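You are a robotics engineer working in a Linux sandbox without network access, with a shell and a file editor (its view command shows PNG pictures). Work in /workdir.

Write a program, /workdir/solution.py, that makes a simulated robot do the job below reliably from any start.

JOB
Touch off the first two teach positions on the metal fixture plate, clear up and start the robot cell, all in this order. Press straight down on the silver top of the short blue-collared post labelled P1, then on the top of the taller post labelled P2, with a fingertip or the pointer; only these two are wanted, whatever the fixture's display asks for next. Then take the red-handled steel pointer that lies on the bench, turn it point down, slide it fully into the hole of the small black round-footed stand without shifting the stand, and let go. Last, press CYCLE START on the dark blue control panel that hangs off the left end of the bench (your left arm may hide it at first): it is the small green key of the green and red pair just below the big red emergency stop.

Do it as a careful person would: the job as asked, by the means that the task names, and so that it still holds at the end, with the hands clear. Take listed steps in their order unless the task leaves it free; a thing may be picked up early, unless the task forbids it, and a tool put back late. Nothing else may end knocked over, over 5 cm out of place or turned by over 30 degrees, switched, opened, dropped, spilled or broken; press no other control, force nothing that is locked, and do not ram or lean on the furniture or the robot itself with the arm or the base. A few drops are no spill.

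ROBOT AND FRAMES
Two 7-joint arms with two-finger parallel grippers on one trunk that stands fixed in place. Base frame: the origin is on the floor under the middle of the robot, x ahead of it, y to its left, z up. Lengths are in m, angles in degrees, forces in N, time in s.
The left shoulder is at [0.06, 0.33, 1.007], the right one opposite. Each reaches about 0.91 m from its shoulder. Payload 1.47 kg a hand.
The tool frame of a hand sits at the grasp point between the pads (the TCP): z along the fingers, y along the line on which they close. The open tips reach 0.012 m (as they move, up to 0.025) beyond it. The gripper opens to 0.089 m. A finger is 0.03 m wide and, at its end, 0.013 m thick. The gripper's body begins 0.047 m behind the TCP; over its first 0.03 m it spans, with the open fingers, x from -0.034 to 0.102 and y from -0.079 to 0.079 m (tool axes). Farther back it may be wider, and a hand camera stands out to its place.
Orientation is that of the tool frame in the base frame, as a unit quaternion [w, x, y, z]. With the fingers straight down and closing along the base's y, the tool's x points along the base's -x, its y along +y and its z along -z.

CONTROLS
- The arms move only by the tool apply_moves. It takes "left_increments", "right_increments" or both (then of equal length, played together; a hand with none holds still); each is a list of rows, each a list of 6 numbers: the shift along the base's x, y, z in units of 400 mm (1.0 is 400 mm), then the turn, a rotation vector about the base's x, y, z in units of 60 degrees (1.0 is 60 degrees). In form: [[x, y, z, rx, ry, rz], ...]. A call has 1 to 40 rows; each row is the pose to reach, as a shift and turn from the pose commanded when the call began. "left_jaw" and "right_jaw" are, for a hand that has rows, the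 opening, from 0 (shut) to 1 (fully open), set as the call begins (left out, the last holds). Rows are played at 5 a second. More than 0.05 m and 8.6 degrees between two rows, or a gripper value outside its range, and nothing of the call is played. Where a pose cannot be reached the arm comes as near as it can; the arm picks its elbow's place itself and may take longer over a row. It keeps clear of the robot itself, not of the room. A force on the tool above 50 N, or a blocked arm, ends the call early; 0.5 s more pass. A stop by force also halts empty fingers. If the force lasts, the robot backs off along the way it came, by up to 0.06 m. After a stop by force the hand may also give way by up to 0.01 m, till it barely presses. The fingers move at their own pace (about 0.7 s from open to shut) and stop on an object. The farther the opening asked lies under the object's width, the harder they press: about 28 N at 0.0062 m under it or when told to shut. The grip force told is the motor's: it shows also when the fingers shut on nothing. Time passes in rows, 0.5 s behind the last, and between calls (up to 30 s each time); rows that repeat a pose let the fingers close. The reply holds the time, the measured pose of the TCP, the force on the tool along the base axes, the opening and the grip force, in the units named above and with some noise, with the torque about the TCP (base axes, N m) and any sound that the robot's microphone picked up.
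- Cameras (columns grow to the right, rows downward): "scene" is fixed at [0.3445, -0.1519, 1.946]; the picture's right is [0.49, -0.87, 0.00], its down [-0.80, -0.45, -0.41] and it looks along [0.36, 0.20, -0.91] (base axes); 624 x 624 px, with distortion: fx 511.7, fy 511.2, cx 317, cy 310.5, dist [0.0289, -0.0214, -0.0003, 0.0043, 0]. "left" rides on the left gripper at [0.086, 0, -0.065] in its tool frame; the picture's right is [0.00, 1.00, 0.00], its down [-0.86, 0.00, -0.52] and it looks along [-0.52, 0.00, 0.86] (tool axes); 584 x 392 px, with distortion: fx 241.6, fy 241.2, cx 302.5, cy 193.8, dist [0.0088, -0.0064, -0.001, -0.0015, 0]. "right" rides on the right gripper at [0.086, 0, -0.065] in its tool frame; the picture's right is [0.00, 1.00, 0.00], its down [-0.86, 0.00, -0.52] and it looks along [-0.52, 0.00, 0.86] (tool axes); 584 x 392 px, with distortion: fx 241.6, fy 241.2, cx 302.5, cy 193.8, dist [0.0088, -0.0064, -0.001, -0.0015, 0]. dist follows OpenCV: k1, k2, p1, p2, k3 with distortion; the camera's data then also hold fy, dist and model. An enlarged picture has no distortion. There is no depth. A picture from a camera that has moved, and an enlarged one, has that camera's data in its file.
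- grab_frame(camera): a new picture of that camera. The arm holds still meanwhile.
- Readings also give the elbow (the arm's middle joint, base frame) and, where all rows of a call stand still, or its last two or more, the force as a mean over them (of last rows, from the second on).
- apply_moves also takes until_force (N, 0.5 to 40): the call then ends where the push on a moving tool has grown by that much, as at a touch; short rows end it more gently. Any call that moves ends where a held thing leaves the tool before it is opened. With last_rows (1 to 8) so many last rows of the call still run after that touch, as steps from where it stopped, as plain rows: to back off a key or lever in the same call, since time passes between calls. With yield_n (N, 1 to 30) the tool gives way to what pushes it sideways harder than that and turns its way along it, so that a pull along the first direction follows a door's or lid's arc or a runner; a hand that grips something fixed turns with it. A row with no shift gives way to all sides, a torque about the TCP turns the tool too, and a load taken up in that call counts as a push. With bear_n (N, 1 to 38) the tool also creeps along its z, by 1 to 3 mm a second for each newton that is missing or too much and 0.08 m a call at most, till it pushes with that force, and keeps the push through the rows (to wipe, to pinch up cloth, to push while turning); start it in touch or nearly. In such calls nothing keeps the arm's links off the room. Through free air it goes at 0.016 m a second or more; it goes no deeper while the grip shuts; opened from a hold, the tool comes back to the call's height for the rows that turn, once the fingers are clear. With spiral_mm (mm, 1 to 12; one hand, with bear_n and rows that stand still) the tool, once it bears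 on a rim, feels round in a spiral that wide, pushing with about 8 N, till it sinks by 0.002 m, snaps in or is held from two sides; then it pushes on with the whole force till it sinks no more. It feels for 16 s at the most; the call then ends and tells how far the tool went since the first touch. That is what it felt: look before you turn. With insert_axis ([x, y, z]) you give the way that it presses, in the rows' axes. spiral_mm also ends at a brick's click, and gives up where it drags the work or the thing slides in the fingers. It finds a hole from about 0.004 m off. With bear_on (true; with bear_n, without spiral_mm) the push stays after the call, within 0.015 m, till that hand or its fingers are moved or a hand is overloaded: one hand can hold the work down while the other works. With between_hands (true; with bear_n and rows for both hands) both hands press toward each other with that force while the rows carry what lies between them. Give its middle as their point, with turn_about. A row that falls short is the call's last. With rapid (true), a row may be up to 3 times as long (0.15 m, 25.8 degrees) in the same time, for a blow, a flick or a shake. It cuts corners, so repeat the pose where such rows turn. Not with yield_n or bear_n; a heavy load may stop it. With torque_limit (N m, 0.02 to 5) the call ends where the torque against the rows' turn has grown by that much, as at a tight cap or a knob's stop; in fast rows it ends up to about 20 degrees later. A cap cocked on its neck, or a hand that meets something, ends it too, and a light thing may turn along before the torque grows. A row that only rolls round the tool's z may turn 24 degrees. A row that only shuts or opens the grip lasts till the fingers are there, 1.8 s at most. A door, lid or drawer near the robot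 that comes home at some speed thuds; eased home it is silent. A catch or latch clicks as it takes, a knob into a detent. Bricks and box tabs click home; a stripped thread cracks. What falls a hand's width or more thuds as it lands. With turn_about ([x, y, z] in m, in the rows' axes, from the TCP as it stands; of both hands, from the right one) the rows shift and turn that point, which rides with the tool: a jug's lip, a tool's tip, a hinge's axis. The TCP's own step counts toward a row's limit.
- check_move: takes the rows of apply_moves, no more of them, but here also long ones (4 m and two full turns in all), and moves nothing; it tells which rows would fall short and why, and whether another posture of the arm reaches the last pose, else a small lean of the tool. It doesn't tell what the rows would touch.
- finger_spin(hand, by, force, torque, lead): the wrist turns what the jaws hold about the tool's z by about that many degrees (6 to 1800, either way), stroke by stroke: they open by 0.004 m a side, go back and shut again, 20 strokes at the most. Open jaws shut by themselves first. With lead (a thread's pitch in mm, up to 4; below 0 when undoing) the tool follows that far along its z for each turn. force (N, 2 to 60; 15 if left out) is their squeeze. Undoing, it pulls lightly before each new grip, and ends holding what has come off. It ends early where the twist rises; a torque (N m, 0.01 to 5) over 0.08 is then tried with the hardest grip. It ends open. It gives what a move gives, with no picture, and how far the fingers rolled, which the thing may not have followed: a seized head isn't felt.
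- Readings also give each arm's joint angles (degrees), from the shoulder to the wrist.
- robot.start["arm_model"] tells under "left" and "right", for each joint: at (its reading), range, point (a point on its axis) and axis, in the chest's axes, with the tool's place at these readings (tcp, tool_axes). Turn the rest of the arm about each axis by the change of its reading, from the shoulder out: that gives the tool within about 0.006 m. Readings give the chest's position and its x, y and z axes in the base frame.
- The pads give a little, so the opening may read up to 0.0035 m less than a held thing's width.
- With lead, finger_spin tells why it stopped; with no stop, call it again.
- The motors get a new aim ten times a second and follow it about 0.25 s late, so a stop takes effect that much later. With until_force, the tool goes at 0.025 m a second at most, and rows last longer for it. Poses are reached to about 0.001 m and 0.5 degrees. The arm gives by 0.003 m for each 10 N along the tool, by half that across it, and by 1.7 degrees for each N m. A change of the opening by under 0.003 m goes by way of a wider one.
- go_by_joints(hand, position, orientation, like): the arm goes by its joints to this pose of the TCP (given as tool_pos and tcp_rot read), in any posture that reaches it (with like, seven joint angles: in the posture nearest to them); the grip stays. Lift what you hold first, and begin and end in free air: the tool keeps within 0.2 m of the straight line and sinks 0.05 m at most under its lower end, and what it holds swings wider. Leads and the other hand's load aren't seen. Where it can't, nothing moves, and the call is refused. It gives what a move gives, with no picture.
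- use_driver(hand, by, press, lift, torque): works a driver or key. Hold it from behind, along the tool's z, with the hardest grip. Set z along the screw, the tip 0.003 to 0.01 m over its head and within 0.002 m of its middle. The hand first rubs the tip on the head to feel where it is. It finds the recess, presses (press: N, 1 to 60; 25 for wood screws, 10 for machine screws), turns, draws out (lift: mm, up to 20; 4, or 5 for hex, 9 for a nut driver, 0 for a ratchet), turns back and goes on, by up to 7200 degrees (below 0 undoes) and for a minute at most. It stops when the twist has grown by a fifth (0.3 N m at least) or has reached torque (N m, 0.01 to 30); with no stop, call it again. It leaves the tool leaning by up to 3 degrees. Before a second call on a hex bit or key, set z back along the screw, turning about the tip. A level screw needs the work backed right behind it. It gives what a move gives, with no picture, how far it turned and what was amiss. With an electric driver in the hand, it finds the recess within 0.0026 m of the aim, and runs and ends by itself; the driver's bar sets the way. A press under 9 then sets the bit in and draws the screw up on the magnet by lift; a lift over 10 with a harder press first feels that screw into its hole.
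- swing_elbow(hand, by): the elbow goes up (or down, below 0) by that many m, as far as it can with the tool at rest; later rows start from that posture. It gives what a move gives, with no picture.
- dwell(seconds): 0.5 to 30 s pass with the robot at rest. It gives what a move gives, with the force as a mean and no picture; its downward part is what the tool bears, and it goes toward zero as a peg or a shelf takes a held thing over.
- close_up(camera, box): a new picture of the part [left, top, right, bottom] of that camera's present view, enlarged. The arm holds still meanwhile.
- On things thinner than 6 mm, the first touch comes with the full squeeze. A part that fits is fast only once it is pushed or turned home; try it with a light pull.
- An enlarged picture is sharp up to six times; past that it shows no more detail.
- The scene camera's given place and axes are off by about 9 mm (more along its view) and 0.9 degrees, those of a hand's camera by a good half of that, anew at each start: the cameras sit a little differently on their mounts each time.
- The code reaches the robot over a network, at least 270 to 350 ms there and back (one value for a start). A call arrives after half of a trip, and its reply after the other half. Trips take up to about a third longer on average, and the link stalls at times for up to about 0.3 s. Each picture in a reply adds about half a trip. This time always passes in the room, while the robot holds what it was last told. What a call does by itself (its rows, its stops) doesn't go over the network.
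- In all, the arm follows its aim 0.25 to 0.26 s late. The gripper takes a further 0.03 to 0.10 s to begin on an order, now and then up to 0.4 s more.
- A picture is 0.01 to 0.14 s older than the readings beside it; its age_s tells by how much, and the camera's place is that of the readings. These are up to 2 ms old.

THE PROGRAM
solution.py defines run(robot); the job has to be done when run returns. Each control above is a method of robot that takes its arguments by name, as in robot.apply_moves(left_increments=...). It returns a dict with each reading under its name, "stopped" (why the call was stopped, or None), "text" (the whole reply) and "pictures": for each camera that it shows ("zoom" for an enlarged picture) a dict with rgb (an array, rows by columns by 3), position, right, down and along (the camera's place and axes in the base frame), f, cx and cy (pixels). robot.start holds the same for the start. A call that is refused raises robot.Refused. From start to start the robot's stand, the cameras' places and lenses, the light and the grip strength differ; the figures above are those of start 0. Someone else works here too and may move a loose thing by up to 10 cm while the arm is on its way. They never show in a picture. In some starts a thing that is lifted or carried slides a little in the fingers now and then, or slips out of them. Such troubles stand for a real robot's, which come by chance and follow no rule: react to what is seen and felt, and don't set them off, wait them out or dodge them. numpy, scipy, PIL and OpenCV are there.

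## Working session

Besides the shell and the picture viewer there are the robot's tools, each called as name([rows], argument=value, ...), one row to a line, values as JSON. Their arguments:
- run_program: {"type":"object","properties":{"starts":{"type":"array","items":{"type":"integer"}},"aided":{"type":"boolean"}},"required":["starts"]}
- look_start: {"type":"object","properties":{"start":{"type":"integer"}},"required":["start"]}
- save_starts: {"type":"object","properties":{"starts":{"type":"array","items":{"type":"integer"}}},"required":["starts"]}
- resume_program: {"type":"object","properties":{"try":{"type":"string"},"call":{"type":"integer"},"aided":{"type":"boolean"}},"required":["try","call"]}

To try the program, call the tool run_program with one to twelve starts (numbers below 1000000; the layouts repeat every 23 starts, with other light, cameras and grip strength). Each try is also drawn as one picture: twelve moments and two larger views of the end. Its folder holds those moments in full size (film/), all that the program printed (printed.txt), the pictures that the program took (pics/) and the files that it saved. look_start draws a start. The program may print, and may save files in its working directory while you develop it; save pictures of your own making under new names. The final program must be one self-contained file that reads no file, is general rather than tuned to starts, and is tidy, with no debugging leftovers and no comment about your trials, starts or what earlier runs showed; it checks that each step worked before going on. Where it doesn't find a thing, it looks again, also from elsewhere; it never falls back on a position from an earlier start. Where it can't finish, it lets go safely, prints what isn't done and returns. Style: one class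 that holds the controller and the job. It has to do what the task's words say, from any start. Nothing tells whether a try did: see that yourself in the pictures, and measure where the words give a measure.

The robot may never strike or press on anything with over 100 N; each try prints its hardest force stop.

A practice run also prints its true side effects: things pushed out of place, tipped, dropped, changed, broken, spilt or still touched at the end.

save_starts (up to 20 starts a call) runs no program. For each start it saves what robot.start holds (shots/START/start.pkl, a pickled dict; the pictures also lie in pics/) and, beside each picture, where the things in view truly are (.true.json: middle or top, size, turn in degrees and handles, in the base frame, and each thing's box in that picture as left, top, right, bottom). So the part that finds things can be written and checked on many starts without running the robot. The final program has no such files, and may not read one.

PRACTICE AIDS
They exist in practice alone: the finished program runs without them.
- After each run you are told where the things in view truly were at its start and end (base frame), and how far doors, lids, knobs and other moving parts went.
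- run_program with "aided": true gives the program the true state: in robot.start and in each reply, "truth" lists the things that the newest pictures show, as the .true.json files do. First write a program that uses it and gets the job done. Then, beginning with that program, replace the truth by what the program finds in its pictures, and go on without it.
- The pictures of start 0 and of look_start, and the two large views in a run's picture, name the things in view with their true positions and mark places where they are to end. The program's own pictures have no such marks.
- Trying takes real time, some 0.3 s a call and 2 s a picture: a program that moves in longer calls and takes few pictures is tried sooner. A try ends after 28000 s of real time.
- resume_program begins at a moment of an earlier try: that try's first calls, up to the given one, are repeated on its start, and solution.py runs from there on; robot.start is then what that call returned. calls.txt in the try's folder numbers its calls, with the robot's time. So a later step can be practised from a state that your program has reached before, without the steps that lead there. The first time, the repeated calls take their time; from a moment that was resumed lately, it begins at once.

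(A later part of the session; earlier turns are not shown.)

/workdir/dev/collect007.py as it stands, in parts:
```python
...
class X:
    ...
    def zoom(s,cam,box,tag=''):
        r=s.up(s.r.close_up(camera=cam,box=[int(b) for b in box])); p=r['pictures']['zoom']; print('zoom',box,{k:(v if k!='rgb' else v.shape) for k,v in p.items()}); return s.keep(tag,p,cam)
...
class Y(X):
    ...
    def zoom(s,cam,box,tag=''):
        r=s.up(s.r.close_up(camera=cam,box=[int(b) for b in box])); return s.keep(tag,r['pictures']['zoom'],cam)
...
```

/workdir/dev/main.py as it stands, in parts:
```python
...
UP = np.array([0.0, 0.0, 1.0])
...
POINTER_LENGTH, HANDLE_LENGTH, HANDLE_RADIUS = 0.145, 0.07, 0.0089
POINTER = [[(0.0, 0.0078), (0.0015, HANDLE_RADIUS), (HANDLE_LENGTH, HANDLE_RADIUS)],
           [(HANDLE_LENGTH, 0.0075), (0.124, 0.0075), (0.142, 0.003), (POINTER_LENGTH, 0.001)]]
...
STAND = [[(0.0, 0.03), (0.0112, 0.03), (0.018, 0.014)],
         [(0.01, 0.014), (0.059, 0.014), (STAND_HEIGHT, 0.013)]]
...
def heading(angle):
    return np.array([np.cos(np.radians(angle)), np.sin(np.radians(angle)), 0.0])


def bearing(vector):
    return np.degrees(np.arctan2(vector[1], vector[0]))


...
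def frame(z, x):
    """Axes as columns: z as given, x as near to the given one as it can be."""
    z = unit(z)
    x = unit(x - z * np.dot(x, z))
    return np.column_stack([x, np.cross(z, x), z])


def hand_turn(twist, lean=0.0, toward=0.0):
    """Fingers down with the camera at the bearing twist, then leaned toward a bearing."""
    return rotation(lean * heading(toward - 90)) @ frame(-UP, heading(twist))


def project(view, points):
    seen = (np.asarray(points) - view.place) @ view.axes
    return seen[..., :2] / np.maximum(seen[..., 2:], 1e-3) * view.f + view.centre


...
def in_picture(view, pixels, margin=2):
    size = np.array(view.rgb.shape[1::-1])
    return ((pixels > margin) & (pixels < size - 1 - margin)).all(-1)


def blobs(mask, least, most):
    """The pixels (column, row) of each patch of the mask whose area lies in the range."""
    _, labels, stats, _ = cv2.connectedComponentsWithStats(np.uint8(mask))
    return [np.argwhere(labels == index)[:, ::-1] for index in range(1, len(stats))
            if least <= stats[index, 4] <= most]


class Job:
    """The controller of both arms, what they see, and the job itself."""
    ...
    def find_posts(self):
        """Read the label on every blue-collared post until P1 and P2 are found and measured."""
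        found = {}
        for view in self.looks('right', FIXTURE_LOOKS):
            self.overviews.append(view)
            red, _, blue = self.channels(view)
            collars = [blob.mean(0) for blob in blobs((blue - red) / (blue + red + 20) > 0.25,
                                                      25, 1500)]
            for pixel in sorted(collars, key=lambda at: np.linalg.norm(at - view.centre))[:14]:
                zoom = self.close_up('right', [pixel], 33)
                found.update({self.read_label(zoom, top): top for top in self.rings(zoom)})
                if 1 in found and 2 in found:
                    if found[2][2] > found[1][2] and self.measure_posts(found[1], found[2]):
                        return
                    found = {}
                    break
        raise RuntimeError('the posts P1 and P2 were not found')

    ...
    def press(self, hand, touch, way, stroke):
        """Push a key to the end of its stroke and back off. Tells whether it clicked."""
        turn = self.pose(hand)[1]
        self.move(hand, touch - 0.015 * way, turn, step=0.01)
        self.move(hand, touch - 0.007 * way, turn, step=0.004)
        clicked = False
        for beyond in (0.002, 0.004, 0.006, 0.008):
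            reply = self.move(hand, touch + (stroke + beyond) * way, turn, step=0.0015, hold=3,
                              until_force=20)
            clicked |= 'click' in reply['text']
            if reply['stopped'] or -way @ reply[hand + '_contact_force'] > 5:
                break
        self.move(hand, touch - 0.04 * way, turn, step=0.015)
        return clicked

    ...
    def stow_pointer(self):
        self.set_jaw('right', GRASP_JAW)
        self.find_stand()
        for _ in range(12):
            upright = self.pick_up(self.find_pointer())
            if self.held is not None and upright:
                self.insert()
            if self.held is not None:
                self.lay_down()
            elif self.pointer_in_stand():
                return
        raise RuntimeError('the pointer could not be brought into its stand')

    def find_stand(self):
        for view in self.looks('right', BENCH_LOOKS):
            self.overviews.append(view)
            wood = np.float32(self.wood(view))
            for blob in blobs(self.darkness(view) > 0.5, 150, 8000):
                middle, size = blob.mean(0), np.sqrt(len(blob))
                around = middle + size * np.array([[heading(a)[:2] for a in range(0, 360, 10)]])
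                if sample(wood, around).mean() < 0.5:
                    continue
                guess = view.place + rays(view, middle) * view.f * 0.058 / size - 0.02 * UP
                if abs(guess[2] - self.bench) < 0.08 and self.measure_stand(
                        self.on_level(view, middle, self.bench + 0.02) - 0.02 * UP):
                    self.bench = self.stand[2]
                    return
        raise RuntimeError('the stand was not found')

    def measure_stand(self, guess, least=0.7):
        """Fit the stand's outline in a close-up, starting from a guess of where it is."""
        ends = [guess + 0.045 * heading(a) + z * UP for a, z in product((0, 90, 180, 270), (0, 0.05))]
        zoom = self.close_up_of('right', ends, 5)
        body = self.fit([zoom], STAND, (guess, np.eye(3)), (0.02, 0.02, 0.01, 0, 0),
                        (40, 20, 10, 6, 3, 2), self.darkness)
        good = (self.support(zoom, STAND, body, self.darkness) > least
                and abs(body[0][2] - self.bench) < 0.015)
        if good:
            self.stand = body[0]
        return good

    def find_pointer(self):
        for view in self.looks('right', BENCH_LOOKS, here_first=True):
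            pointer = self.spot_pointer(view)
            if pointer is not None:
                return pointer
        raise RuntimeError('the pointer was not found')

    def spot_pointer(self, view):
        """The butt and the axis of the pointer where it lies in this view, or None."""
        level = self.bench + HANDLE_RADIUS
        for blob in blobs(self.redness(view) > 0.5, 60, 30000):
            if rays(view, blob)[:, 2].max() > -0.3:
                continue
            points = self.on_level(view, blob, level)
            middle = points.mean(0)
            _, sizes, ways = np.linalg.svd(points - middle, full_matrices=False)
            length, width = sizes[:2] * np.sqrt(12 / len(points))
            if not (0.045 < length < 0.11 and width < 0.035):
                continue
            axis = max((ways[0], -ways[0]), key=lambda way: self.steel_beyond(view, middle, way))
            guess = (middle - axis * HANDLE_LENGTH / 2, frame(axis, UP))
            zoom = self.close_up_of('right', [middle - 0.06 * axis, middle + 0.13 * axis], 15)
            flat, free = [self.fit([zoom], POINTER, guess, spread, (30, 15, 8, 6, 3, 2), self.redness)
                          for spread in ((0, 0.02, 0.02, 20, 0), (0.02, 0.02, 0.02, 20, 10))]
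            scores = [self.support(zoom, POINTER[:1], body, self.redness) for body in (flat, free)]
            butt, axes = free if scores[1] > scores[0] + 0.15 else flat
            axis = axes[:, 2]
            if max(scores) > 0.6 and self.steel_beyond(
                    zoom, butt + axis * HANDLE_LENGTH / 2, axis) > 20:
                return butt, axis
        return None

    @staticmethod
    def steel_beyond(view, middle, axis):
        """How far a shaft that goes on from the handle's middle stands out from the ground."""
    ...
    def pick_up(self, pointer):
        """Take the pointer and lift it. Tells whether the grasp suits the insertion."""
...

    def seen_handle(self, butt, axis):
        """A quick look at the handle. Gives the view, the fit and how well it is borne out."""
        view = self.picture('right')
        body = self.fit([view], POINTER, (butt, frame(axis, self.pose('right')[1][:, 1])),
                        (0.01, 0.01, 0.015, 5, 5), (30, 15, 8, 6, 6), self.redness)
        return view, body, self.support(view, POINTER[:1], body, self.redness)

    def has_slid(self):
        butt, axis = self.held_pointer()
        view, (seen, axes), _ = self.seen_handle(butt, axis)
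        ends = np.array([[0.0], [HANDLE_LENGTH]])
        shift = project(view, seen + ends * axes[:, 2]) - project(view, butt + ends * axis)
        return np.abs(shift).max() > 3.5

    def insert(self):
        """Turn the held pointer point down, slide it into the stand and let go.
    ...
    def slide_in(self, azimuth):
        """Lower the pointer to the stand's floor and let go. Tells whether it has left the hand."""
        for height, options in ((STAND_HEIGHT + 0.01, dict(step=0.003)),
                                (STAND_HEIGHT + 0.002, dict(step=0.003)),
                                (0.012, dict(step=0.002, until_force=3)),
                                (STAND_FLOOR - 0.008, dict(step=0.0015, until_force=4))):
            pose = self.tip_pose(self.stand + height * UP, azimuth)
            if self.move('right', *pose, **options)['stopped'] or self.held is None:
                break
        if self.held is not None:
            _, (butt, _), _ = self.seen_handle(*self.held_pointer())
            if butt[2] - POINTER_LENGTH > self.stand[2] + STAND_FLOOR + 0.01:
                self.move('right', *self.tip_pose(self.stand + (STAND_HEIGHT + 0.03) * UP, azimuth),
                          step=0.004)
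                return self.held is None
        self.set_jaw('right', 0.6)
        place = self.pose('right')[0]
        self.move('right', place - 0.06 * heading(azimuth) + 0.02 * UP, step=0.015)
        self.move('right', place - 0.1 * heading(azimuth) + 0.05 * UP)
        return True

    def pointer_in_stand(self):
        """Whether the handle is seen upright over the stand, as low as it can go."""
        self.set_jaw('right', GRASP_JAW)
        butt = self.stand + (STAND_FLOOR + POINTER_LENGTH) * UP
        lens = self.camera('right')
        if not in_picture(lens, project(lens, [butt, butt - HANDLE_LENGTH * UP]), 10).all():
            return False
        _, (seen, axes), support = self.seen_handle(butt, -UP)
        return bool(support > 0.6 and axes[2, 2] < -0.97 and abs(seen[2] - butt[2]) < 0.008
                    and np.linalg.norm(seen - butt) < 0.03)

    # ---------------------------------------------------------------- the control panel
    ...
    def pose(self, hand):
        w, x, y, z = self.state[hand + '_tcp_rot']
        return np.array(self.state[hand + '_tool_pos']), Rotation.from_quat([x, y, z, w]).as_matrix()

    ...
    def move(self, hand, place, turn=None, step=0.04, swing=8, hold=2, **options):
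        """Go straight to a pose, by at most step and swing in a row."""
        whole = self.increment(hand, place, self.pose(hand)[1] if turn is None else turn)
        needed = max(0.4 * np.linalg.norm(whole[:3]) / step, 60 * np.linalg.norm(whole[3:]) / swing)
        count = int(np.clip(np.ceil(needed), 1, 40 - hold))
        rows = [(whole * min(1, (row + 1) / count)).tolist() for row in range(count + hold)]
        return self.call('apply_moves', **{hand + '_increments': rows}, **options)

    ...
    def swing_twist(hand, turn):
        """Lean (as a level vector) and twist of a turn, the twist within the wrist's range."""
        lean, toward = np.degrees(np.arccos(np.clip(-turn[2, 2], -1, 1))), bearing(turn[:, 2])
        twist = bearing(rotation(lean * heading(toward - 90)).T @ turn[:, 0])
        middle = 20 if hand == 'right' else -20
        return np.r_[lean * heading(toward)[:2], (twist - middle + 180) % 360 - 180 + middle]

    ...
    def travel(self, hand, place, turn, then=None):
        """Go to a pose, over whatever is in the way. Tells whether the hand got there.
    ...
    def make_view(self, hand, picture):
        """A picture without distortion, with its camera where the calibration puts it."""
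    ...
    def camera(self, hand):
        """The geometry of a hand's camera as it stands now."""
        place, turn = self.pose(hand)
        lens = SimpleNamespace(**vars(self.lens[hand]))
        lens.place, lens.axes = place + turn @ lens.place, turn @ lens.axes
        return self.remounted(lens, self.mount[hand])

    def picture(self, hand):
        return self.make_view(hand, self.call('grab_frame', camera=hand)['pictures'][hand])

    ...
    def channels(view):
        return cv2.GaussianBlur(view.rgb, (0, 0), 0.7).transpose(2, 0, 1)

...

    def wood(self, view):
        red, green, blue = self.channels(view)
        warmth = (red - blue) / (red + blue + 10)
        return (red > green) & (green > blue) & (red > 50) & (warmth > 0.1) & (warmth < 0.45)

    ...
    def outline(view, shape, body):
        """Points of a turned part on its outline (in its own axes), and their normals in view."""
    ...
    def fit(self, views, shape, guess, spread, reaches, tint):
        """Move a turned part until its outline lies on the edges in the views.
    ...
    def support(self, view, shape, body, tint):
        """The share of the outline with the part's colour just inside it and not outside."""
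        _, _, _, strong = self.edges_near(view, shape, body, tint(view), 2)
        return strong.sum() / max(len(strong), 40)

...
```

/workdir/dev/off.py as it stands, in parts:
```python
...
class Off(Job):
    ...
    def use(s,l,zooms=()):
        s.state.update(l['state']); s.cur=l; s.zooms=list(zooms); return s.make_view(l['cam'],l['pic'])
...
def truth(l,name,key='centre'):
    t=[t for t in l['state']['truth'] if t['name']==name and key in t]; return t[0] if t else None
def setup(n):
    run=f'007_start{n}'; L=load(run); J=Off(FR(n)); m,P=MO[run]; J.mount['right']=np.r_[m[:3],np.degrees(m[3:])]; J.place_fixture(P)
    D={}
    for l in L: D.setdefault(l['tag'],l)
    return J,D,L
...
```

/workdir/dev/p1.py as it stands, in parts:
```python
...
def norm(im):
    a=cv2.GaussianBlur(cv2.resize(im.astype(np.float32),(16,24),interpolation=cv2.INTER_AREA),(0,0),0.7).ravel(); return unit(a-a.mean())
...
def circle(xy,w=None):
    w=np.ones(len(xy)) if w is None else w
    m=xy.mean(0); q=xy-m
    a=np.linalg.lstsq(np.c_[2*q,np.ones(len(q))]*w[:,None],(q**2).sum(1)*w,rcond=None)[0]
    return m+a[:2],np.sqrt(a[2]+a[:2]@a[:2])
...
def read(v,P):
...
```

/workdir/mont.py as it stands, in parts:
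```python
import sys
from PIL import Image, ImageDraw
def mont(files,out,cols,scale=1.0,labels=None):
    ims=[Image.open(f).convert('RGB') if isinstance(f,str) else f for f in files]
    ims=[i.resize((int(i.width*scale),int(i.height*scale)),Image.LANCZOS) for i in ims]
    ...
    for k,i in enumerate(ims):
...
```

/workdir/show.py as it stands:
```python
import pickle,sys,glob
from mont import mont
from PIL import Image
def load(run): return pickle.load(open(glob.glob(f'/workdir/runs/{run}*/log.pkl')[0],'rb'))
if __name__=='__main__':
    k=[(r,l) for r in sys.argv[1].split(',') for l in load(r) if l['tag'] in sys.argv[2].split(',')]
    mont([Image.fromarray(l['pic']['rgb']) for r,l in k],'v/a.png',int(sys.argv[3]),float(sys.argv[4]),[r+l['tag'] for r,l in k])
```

View /workdir/v/a.png

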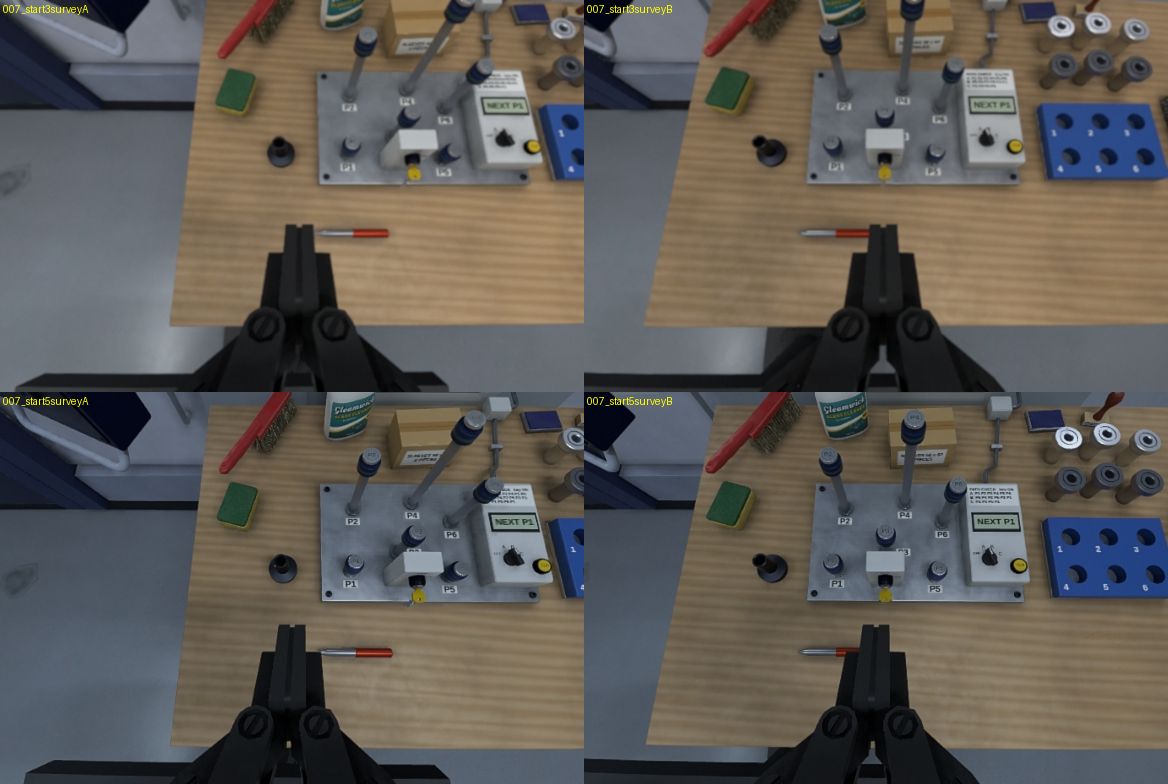

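```bash
cd /workdir; python3 - <<'E'
s=open('dev/main.py').read()
def rep(a,b):
    global s
    assert s.count(a)==1,(s.count(a),a)
    s=s.replace(a,b)
rep('''            red, _, blue = self.channels(view)
            collars = [blob.mean(0) for blob in blobs((blue - red) / (blue + red + 20) > 0.25,
                                                      25, 1500)]
''','''            collars = [blob.mean(0) for blob in blobs(self.blue_spots(view), 10, 1500)]
''')
rep('''    def wood(self, view):''','''    def blue_spots(self, view):
        red, _, blue = self.channels(view)
        blueness = np.uint8(100 + 100 * (blue - red) / (blue + red + 20))
        return blueness > np.maximum(cv2.medianBlur(blueness, 21) + 10, 116)

    def wood(self, view):''')
rep('''        self.move(hand, touch - 0.007 * way, turn, step=0.004)
        clicked = False
        for beyond in (0.002, 0.004, 0.006, 0.008):
            reply = self.move(hand, touch + (stroke + beyond) * way, turn, step=0.0015, hold=3,
                              until_force=20)
''','''        clicked = False
        for depth in np.arange(-0.0075, stroke + 0.011, 0.0025):
            reply = self.move(hand, touch + depth * way, turn, step=0.003, until_force=20)
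''')
rep('''        body = self.fit([zoom], STAND, (guess, np.eye(3)), (0.02, 0.02, 0.01, 0, 0),
                        (40, 20, 10, 6, 3, 2), self.darkness)
''','''        body = self.fit([zoom], STAND, (guess, np.eye(3)), (0.02, 0.02, 0, 0, 0),
                        (40, 20, 20, 10), self.darkness)
        body = self.fit([zoom], STAND, body, (0.02, 0.02, 0.01, 0, 0),
                        (10, 10, 6, 6, 3, 2), self.darkness)
''')
rep('''            flat, free = [self.fit([zoom], POINTER, guess, spread, (30, 15, 8, 6, 3, 2), self.redness)
                          for spread in ((0, 0.02, 0.02, 20, 0), (0.02, 0.02, 0.02, 20, 10))]
            scores = [self.support(zoom, POINTER[:1], body, self.redness) for body in (flat, free)]
            butt, axes = free if scores[1] > scores[0] + 0.15 else flat
            axis = axes[:, 2]
            if max(scores) > 0.6 and self.steel_beyond(
                    zoom, butt + axis * HANDLE_LENGTH / 2, axis) > 20:
                return butt, axis
        return None
''','''            reach = int(np.clip(0.008 * zoom.f / np.linalg.norm(middle - zoom.place), 6, 30))
            flat, free = [self.fit([zoom], POINTER, guess, spread, (reach, reach, 8, 6, 3, 2),
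                                   self.redness)
                          for spread in ((0, 0.02, 0.02, 20, 0), (0.02, 0.02, 0.02, 20, 10))]
            scores = [self.support(zoom, POINTER[:1], body, self.redness) for body in (flat, free)]
            heights = free[0][2] + np.array([0, POINTER_LENGTH]) * free[1][2, 2] - self.bench
            propped = bool(scores[1] > scores[0] + 0.15 and 0 < heights.min() and heights.max() < 0.06)
            butt, axes = free if propped else flat
            axis = axes[:, 2]
            if scores[propped] > 0.6 and self.steel_beyond(
                    zoom, butt + axis * HANDLE_LENGTH / 2, axis) > 20:
                return butt, axis
        return None
''')
open('dev/main.py','w').write(s)
E
python3 dev/off.py; python3 show.py 007_start3,007_start5 hover,seated,after1,after2 4 0.7; python3 -c "
from show import load
print([l['tag'] for l in load('007_start3')])"
```

```text
== 2
 collars 13 [(0, 59), (1, 13)] collars 8 [(0, 58), (2, 14)] labels [[1], [2], [3], [4], [5]] lit [np.False_, np.False_, np.True_, np.True_]
  benchA [ 0.3 -0.2  0.1] 1.0  benchB [ 1.1 -0.1 -1.9] 0.98  near [-0.8 -0.3  0. ] 0.9  hover [ 0.1 -0.7 -0.3] 0.98 spot [ 0.41   -0.2     0.8481]
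  benchA ([0.4, 0.1, -2.0], 0, np.float64(0.0))  benchB ([2.0, 0.7, -2.0], -2, np.float64(-0.0))  pre ([-0.0, 0.1, -2.0], 0, np.float64(0.0))  pre2 ([-0.4, 1.2, -2.0], 0, np.float64(-0.0))
  held True [-0.5 -0.1 -0.2] [-0.2 -0.2]  held True [-0.5 -0.1 -0.2] [-0.2 -0.2]  held True [-0.5 -0.1 -0.2] [-0.2 -0.2] slid False seated -0.2 in True 0.9069767441860465
  lookz [[22.0, -1.0, -3.0]]  key0 [[5.0, -4.0, 2.0]]  key1 [[7.0, -1.0, -0.0]]  key2 [[7.0, -3.0, -1.0]] cal (array([ 2.1, -1.9,  0.2]), np.float64(-25.7)) [ 1.0957 -1.1129 -0.3113] 9.5
== 3
 collars 11 [(0, 57), (2, 14)] collars 9 [(0, 10), (3, 14)] labels [[1], [2], [3], [], [5]] lit [np.False_, np.False_, np.True_, np.True_]
  benchA [ 0.5 -0.3 -0.1] 1.0  benchB [ 3.5 -0.1 -4.9] 0.85  near [-0.  -0.3 -0.6] 0.9  hover [ 0.7 -0.8 -0.8] 1.0 spot [ 0.46   -0.2     0.8451]
  benchA ([1.8, -0.2, -5.0], -1, np.float64(0.0))  benchB ([2.3, -0.5, -5.0], -1, np.float64(-0.0))  pre ([0.0, 0.5, -5.0], 0, np.float64(-0.0))  pre2 ([-0.5, 0.6, -5.0], 0, np.float64(-0.0))
  held True [ 0.  -0.3 -1.3] [0.2 0.3]  held True [ 0.  -0.3 -1.3] [0.2 0.3]  held True [ 0.  -0.3 -1.3] [0.2 0.3] slid False seated -0.6 in False 0.9
  lookz [[11.0, 2.0, 5.0]]  key0 [[-8.0, 1.0, 7.0]]  key1 [[-7.0, 7.0, 6.0]]  key2 [[-5.0, 4.0, 7.0]] cal (array([-3.,  1.,  2.]), np.float64(-26.1)) [1.2966 0.9671 3.6753] 11.8
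== 4
 collars 11 [(0, 58), (1, 14)] collars 7 [(0, 57), (1, 13)] labels [[1], [2], [3], [4], [5]] lit [np.False_, np.False_, np.True_, np.True_]
  benchA [ 0.6 -0.4 -1.4] 0.99  benchB [ 2.4 -1.1 -5. ] 0.85  near [ 0.5 -0.  -0.6] 0.89  hover [ 1.2 -0.8 -0.8] 0.98 spot [ 0.43  -0.17   0.845]
  benchA ([0.5, -1.7, -5.1], 0, np.float64(-0.0))  benchB ([2.9, -2.4, -5.1], -2, np.float64(-0.0))  pre ([0.2, -0.9, -5.1], 0, np.float64(-0.0))  pre2 ([-0.2, -0.7, -5.1], 0, np.float64(0.0))
  held True [ 0.4 -0.7 -0.5] [-0.1 -0.5]  held True [ 0.4 -0.7 -0.5] [-0.1 -0.5]  held True [ 0.4 -0.7 -0.5] [-0.1 -0.5] slid False seated -0.2 in True 1.0
  lookz [[23.0, -4.0, -11.0]]  key0 [[8.0, -0.0, -4.0]]  key1 [[6.0, -6.0, -4.0]]  key2 [[6.0, -3.0, -7.0]] cal (array([ 2.3, -1.1,  0.3]), np.float64(-25.4)) [ 0.2437 -4.75   -1.4242] 11.4
== 5
 collars 8 [(0, 9), (2, 13)] collars 11 [(2, 8), (4, 13)] labels [[1], [2], [3], [4], [5]] lit [np.False_, np.False_, np.True_, np.True_]
  benchA [-0.4  0.2 -0.7] 1.0  benchB [-0.4  0.7 -1. ] 0.96  near [-0.   0.4 -0.8] 0.88  hover [ 0.8 -0.1 -0.9] 0.97 spot [ 0.41  -0.2    0.849]
  benchA ([-0.2, 0.1, -1.1], 0, np.float64(0.0))  benchB ([1.9, 1.9, -1.1], -2, np.float64(0.0))  pre ([-0.4, 0.0, -1.1], 0, np.float64(-0.0))  pre2 ([-0.7, 0.1, -1.1], 0, np.float64(-0.0))
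  held True [ 1.   0.1 -1.6] [0.1 0.2]  held True [ 1.   0.1 -1.6] [0.1 0.2]  held True [ 1.   0.1 -1.6] [0.1 0.2] slid False seated -0.8 in True 1.0
  lookz [[14.0, -5.0, -10.0]]  key0 [[1.0, -1.0, -7.0]]  key1 [[1.0, -7.0, -1.0]]  key2 [[0.0, -5.0, -6.0]] cal (array([-0.4,  0.7,  0.5]), np.float64(-25.7)) [-4.6655 -4.8014 -2.1047] 11.3
== 6
 collars 10 [(0, 9), (3, 13)] collars 10 [(1, 9), (4, 13)] labels [[1], [2], [3], [], [5]] lit [np.False_, np.False_, np.True_, np.True_]
  benchA [-0.3 -0.6  1. ] 1.0  benchB [ 0.1  0.5 -0.7] 0.92  near [-1.1  0.1 -0.2] 0.88  hover [-0.3 -0.4 -0.2] 0.96 spot [ 0.46   -0.2     0.8493]
  benchA ([0.4, -0.9, -0.8], 0, np.float64(0.0))  benchB ([0.4, 1.1, -0.8], -1, np.float64(0.0))  pre ([-0.1, -0.8, -0.8], 0, np.float64(-0.0))  pre2 ([0.0, -0.9, -0.8], 0, np.float64(-0.0))
  held True [-0.2 -0.  -1.3] [ 0.1 -0.1]  held True [-0.2 -0.  -1.3] [ 0.1 -0.1]  held True [-0.2 -0.  -1.3] [ 0.1 -0.1] slid False seated -0.5 in True 1.0
  lookz [[24.0, -4.0, -7.0]]  key0 [[3.0, -4.0, -1.0]]  key1 [[4.0, -4.0, 1.0]]  key2 [[3.0, -4.0, -2.0]] cal (array([ 1.2, -1.2,  0.4]), np.float64(-25.8)) [-1.7383 -0.7312  0.6477] 11.4
== 7
 collars 9 [(0, 10), (2, 14)] collars 7 [(0, 56), (2, 13)] labels [[1], [2], [3], [4]] lit [np.False_, np.False_, np.True_, np.True_]
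  benchA [-0.   0.2  0. ] 1.0  benchB [ 2.   0.1 -5. ] 0.77 spot [ 0.43  -0.17   0.845]
  benchA ([0.0, -1.6, -5.1], 0, np.float64(-0.0))  benchB ([0.7, -2.0, -5.1], -1, np.float64(0.0))  pre ([-0.1, -0.6, -5.1], 0, np.float64(0.0))  pre2 None
  lookz [[35.0, 1.0, -4.0]]  key0 [[17.0, -9.0, 3.0]]  key1 [[20.0, -0.0, -2.0]]  key2 [[20.0, -6.0, -0.0]] cal (array([ 5.2, -1.3, -1. ]), np.float64(-25.5)) [-0.8367  7.5807 -7.6885] 3.1
== 8
 collars 13 [(0, 10), (2, 14)] collars 9 [(1, 9), (3, 13)] labels [[1], [2], [3], [4], [5]] lit [np.False_, np.False_, np.True_, np.True_]
  benchA [ 0.2  0.2 -1.1] 1.0  benchB [ 0.7 -0.2 -2.7] 0.98 spot [ 0.41   -0.2     0.8473]
  benchA ([0.3, 0.9, -2.8], 0, np.float64(-0.0))  benchB ([-0.2, 1.3, -2.8], 0, np.float64(-0.0))  pre ([0.7, 1.1, -2.8], 0, np.float64(-0.0))  pre2 None
  lookz [[13.0, -1.0, -8.0]]  key0 [[4.0, 0.0, -2.0]]  key1 [[2.0, -3.0, -2.0]]  key2 [[4.0, -2.0, -3.0]] cal (array([ 1.8, -0.8,  0.3]), np.float64(-26.1)) [ 0.0006 -1.2527 -1.0881] 3.5
== 9
 collars 10 [(0, 10), (3, 14)] collars 10 [(0, 9), (3, 14)] labels [[1], [2], [3], [], [5]] lit [np.False_, np.False_, np.True_, np.True_]
  benchA [-0.3 -0.2  0.3] 1.0  benchB [ 1.3  0.1 -2.7] 0.93 spot [ 0.46   -0.2     0.8473]
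  benchA ([0.2, 1.0, -2.8], 0, np.float64(-0.0))  benchB ([0.8, 2.0, -2.8], -1, np.float64(0.0))  pre ([0.2, 1.2, -2.8], 0, np.float64(-0.0))  pre2 ([0.0, 1.5, -2.8], 0, np.float64(-0.0))
  lookz [[14.0, -0.0, 0.0]]  key0 [[-4.0, -0.0, 6.0]]  key1 [[-2.0, 4.0, 3.0]]  key2 [[-0.0, 2.0, 6.0]] cal (array([-0.2, -0.8,  0.5]), np.float64(-26.0)) [3.6745 4.4168 3.9824] 4.3
['surveyA', 'surveyB', 'read_one', 'read_two', 'read_three', 'read_four', 'read_five', 'cal0_one', 'cal0_two', 'cal1_one', 'cal1_two', 'cal2_one', 'cal2_two', 'cal3_one', 'cal3_two', 'lit_one', 'lit_two', 'benchA', 'standA', 'ptrA', 'benchB', 'standB', 'pre', 'prez', 'pre2', 'held', 'lift', 'turned', 'near', 'near0', 'near1', 'near2', 'hover', 'hoverz', 'mouthz', 'in', 'seated', 'after', 'after2', 'after2z', 'sc', 'lookA', 'lookB', 'lookz', 'key0', 'key1', 'key2']
```

View /workdir/v/a.png

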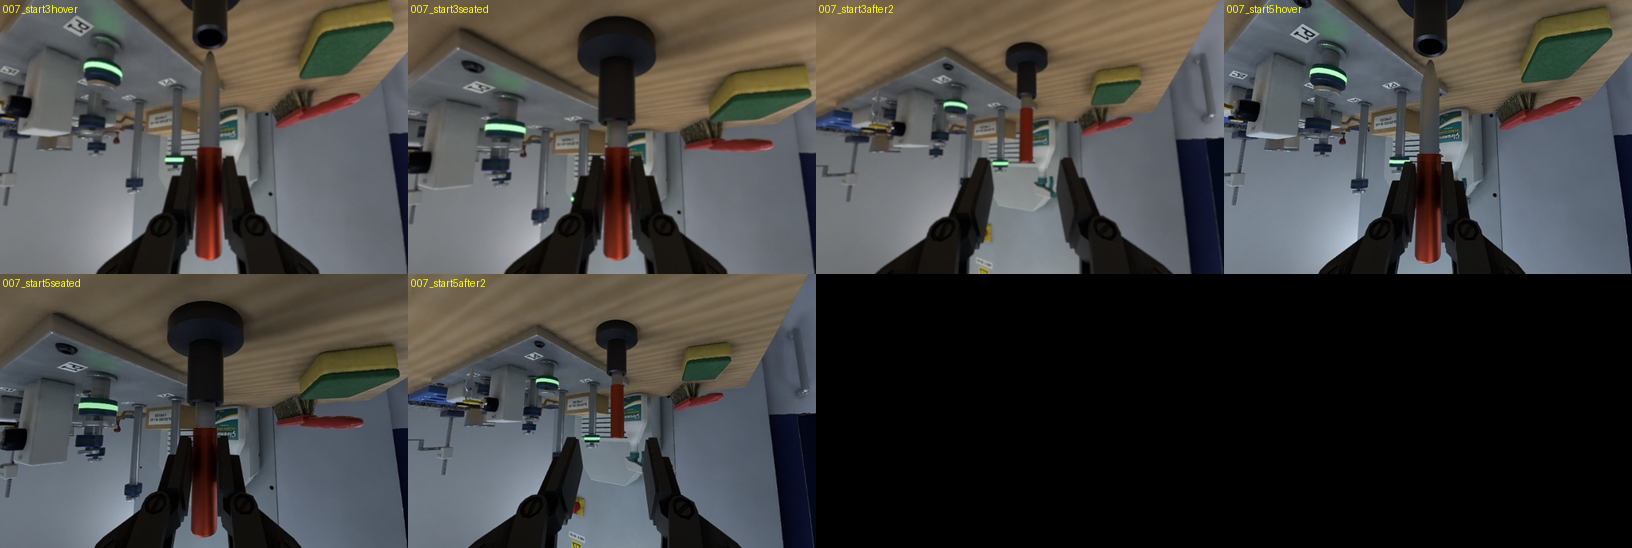

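```bash
cd /workdir; cat dev/o2.py | head -30; cat > dev/o4.py <<'E'
from off import *
from mont import mont
from PIL import Image
def over(J,v,shape,body):
    im=np.uint8(v.rgb).copy()
    p,n=J.outline(v,shape,body)
    for q in project(v,body[0]+p@body[1].T)[::2]: cv2.circle(im,(int(round(q[0])),int(round(q[1]))),1,(0,255,0),-1)
    return Image.fromarray(im)
ims=[]
for n in (3,7):
    J,D,L=setup(n)
    S=np.array(truth(D['benchA'],'pointer stand','top')['top'])-0.004*UP
    v=J.use(D['benchB'],[D['standB']]); J.looks=lambda *a,**k:[v]; J.find_stand(); z=J.make_view('right',D['standB']['pic'])
    ims+=[over(J,z,STAND,(J.stand,np.eye(3))),over(J,z,STAND,(S,np.eye(3)))]
mont(ims,'v/a.png',2,1.0)
E
python3 dev/o4.py
```

```text
from off import *
from mont import mont
from PIL import Image
def over(J,v,shape,body,k=1):
    im=cv2.resize(np.uint8(np.clip(v.rgb*1.3,0,255)),None,fx=k,fy=k,interpolation=cv2.INTER_CUBIC); p,n=J.outline(v,shape,body)
    for q in project(v,body[0]+p@body[1].T): cv2.circle(im,tuple(np.int32(np.round((q+.5)*k-.5))),1,(0,255,0),-1)
    return Image.fromarray(im)
if __name__=='__main__':
  ims=[]
  for n in(2,4,7):
    J,D,L=setup(n); v=J.use(D['surveyB']); r,g,b=J.channels(v); m=(b-r)/(b+r+20); c=project(v,J.tops[0]).astype(int)
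    ims.append(Image.fromarray(np.uint8(np.clip(m*600,0,255))[:196,c[0]-60:c[0]+232]).resize((584,392)).convert('RGB'))
  for n in(3,4,7):
    J,D,L=setup(n); v=J.use(D['benchB'],[D['standB']]); J.looks=lambda *a,**k:[v]; J.find_stand(); z=J.make_view('right',D['standB']['pic'])
    ims.append(over(J,z,STAND,(J.stand,np.eye(3))))
  ims.append(Image.fromarray(np.uint8(255*J.darkness(z))).convert('RGB'))
  for n in range(2,7):
    J,D,L=setup(n); S=np.array(truth(D['benchA'],'pointer stand','top')['top'])-0.004*UP
    J.use(D['after2']); v,body,s=J.seen_handle(S+.149*UP,-UP); print(n,(body[0]-S)*1000,body[1][:,2],s,truth(D['after2'],'teach pointer'))
    if n==3: ims.append(over(J,v,POINTER,body))
  mont(ims,'/workdir/v/a.png',3,1)
```

View /workdir/v/a.png

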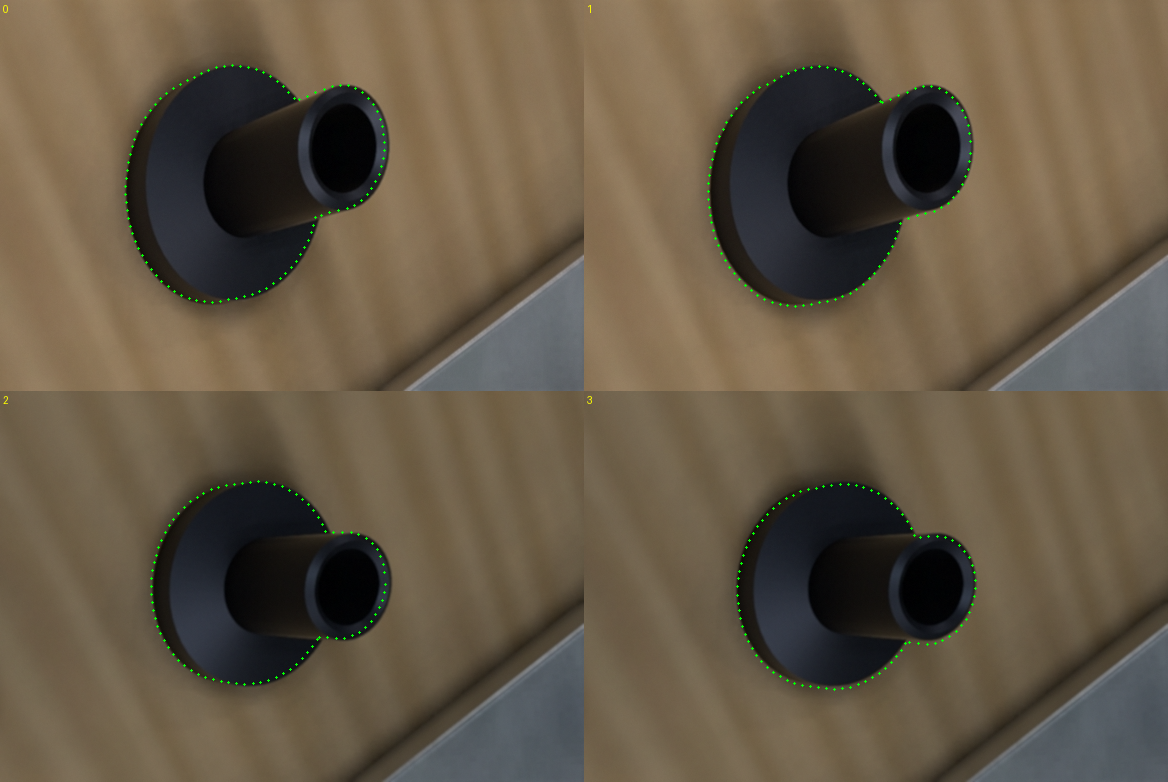

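```bash
cd /workdir; python3 - <<'E'
s=open('dev/main.py').read()
def rep(a,b):
    global s
    assert s.count(a)==1,(s.count(a),a)
    s=s.replace(a,b)
rep('''                    self.bench = self.stand[2]
''','')
rep('''            upright = self.pick_up(self.find_pointer())
            if self.held is not None and upright:
                self.insert()
''','''            suitable = self.pick_up(self.find_pointer())
            if self.held is None:
                continue
            if suitable:
                self.insert()
''')
rep('''    def seen_handle(self, butt, axis):
        """A quick look at the handle. Gives the view, the fit and how well it is borne out."""
        view = self.picture('right')
        body = self.fit([view], POINTER, (butt, frame(axis, self.pose('right')[1][:, 1])),
                        (0.01, 0.01, 0.015, 5, 5), (30, 15, 8, 6, 6), self.redness)
''','''    def seen_handle(self, butt, axis, spread=(0.01, 0, 0.015, 0, 5)):
        """A quick look at the handle. Gives the view, the fit and how well it is borne out."""
        view = self.picture('right')
        body = self.fit([view], POINTER, (butt, frame(axis, self.pose('right')[1][:, 1])),
                        spread, (30, 15, 8, 6, 6), self.redness)
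''')
rep('''self.seen_handle(butt, axis)
        ends''','''self.seen_handle(butt, axis, (0.01, 0.01, 0.015, 5, 5))
        ends''')
rep('''        lens = self.camera('right')
        if not in_picture(lens, project(lens, [butt, butt - HANDLE_LENGTH * UP]), 10).all():
            return False
        _, (seen, axes), support = self.seen_handle(butt, -UP)
        return bool(support > 0.6 and axes[2, 2] < -0.97 and abs(seen[2] - butt[2]) < 0.008
                    and np.linalg.norm(seen - butt) < 0.03)
''','''        for azimuth in (-30, -55, -5):
            if self.travel('right', butt - 0.1 * heading(azimuth) + 0.01 * UP,
                           hand_turn(azimuth + 180, 50, azimuth)):
                _, (seen, axes), support = self.seen_handle(butt, -UP)
                if (support > 0.5 and axes[2, 2] < -0.97 and abs(seen[2] - butt[2]) < 0.008
                        and np.linalg.norm(seen - butt) < 0.03):
                    return True
        return False
''')
rep('''        self.move('right', place - 0.1 * heading(azimuth) + 0.05 * UP)
''','''        self.move('right', place - 0.1 * heading(azimuth) + 0.04 * UP)
''')
open('dev/main.py','w').write(s)
E
cat > dev/wrap.py <<'E'


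# ===================== development tracing (not part of the final program)
import pickle as _pk, functools as _ft, traceback as _tb, time as _tm
np.set_printoptions(precision=4, suppress=True, linewidth=200)
_T = open('trace.txt', 'w'); _LOG = []; _D = [0]; _N = [0]; _STACK = []
def _fmt(x):
    if isinstance(x, np.ndarray):
        if x.shape == (3, 3):
            a = Job.swing_twist('right', x); return 'R(%.0f,%.0f,%.0f)' % (a[2], np.hypot(*a[:2]), bearing(a))
        return str(x.round(4).tolist()) if x.size <= 9 else f'arr{x.shape}'
    if isinstance(x, (tuple, list)): return '(' + ','.join(_fmt(y) for y in x[:6]) + ')'
    if isinstance(x, SimpleNamespace): return 'view%s' % getattr(x, 'n', '')
    if isinstance(x, (float, np.floating)): return '%.4g' % x
    if callable(x): return ''
    return str(x)[:60]
def _wrap(name):
    fn = getattr(Job, name)
    @_ft.wraps(fn)
    def w(self, *a, **k):
        pad = ' ' * _D[0]
        args = ' '.join(_fmt(x) for x in a if x is not POINTER and x is not STAND)
        leaf = name in ('support', 'edge_support', 'read_label', 'rings', 'in_reach', 'key_pairs', 'free_spot')
        if not leaf: _T.write(f'{pad}{name} {args[:150]}\n')
        _D[0] += 1; _STACK.append(name)
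        try: r = fn(self, *a, **k)
        finally: _D[0] -= 1; _STACK.pop()
        if leaf or r is not None: _T.write(f'{pad}={name} {_fmt(r)}\n')
        if name in ('measure_stand', 'measure_held', 'measure_posts', 'measure_keys'):
            _T.write(f'{pad} stand {_fmt(self.stand)} held {_fmt(self.held)} tops {_fmt(self.tops)} mount {_fmt(list(self.mount.values()))}\n')
        _T.flush(); return r
    setattr(Job, name, w)
for _n in ('find_posts measure_posts touch_off collar_lit press stow_pointer find_stand measure_stand find_pointer spot_pointer approach pick_up '
           'free_spot lay_down measure_held seen_handle has_slid insert fits_stand hover slide_in pointer_in_stand start_cycle find_start_key '
           'measure_keys key_pairs travel in_reach calibrate read_label support edge_support let_go').split():
    if hasattr(Job, _n): _wrap(_n)
_call = Job.call
def _logged(self, control, **k):
    r = _call(self, control, **k); _N[0] += 1
    s = {a: b for a, b in self.state.items() if a not in ('pictures', 'arm_model')}
    e = dict(n=_N[0], control=control, state=s, stack=list(_STACK), mount=dict(self.mount), held=self.held, stand=self.stand, tops=self.tops, bench=self.bench)
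    line = f'#{_N[0]} t{s["time"]:.0f} {control}'
    if control in ('grab_frame', 'close_up'):
        e['cam'] = k['camera']; e['pic'] = r['pictures']['zoom' if control == 'close_up' else k['camera']]; e['box'] = k.get('box')
        for t in r.get('truth', []) or []:
            if t['name'] == 'teach pointer' and 'centre' in t and control == 'grab_frame': line += f' TRUE {t["centre"]} {t.get("yaw")}'
    else:
        h = 'left' if 'left_increments' in k or k.get('hand') == 'left' else 'right'
        line += f' {h[0]} {s[h+"_tool_pos"]} F{s[h+"_contact_force"]} w{s[h+"_gripper_width"]} el{s[h+"_elbow"][2]:.2f} j7 {s[h+"_joint angles"][6]:.0f}'
        if r['stopped']: line += ' STOP ' + str(r['stopped'])[:70]
        for w in ('click', 'thud', 'left the tool', 'short'):
            if w in r['text']: line += ' <' + w + '>'
    _LOG.append(e); _T.write(' ' * _D[0] + line + '\n'); _T.flush(); return r
Job.call = _logged
_mv = Job.make_view
def _numbered(self, hand, picture):
    v = _mv(self, hand, picture); v.n = _N[0]; return v
Job.make_view = _numbered
def run(robot):
    try: Job(robot).run()
    except Exception: print(_tb.format_exc()[-900:]); raise
    finally:
        _pk.dump(_LOG, open('log.pkl', 'wb')); print('calls', _N[0], 't', _LOG[-1]['state']['time'])
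E
cat > mk.sh <<'E'
#!/bin/sh
cd /workdir; cat dev/main.py dev/wrap.py $1 > solution.py; python3 -c "import solution"
E
chmod +x mk.sh; ./mk.sh
```

```text
(no output)
```

run_program(starts=[3], aided=true)

```text
start 3: the program ran to its end; ended at 237 s after 174 calls; force stops 0; side effects: none; picture: runs/009_start3/film.png
truly, at the start (base frame, m): touch pad one middle [0.645, -0.24, 0.921], slid to -0.0 (shut 0.0, open 0.005); touch pad two middle [0.785, -0.25, 1.021], slid to -0.0 (shut 0.0, open 0.005); teach pointer middle [0.48, -0.243, 0.859], turned 0.0 degrees; pointer stand top [0.65, -0.1, 0.854], turned -90.0 degrees; cycle start key middle [0.88, 0.274, 1.118], slid to -0.0 (shut 0.0, open 0.002); fixture key middle [0.587, -0.34, 0.941], turned -3.0 degrees; fixture key switch middle [0.601, -0.34, 0.941], turned to 90.0 degrees (shut 0.0, open 90.0); plain spare fixture key middle [0.571, -0.339, 0.909], turned to 0.0 degrees (shut 0.0, open 80.0)
truly, at the end (base frame, m): touch pad one middle [0.645, -0.24, 0.921], slid to -0.0 (shut 0.0, open 0.005); touch pad two middle [0.785, -0.25, 1.021], slid to -0.0 (shut 0.0, open 0.005); teach pointer middle [0.653, -0.1, 0.926], turned -63.0 degrees; pointer stand top [0.65, -0.1, 0.854], turned -90.0 degrees; cycle start key middle [0.88, 0.274, 1.118], slid to -0.0 (shut 0.0, open 0.002); control emergency stop middle [0.845, 0.27, 1.192], slid to 0.0 (shut 0.0, open 0.006); setup key ring middle [0.884, 0.372, 1.089], turned to 0.0 degrees (shut 0.0, open 360.0); black spare setup key middle [0.884, 0.372, 1.07], turned to -0.0 degrees (shut 0.0, open 80.0); setup key middle [0.899, 0.365, 1.1], turned -116.0 degrees; cycle stop key middle [0.868, 0.249, 1.118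], slid to -0.0 (shut 0.0, open 0.002); setup key switch middle [0.911, 0.359, 1.1], turned to -0.0 degrees (shut 0.0, open 90.0); count zero key middle [0.908, 0.331, 1.15], slid to -0.0 (shut 0.0, open 0.002); alarm off button middle [0.888, 0.299, 1.04], slid to -0.0 (shut 0.0, open 0.004); lower out button middle [0.903, 0.33, 1.04], slid to -0.0 (shut 0.0, open 0.004); reset key middle [0.905, 0.325, 1.195], slid to -0.0 (shut 0.0, open 0.002); feed stop key middle [0.92, 0.356, 1.15], slid to -0.0 (shut 0.0, open 0.002)
truly, parts that move: touch pad one slides from 0 (shut) to 5 (open) mm: -0 at the start, -0 to 5 on the way, -0 at the end; touch pad two slides from 0 (shut) to 5 (open) mm: -0 at the start, -0 to 5 on the way, -0 at the end; cycle start key slides from 0 (shut) to 2 (open) mm: -0 at the start, -0 to 1.1 on the way, -0 at the end; fixture key switch turns from 0 (shut) to 90 (open) degrees: 90 at the start, 90 to 90 on the way, 90 at the end; plain spare fixture key turns from 0 (shut) to 80 (open) degrees: 0 at the start, 0 to 0 on the way, 0 at the end; control emergency stop slides from 0 (shut) to 6 (open) mm: 0 at the start, 0 to 0 on the way, 0 at the end; cycle stop key slides from 0 (shut) to 2 (open) mm: -0 at the start, -0 to -0 on the way, -0 at the end; del key slides from 0 (shut) to 2 (open) mm: -0 at the start, -0 to -0 on the way, -0 at the end
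Done: P1 and P2 touched off, pointer in its stand, CYCLE START pressed.
calls 139 t 236.7
```

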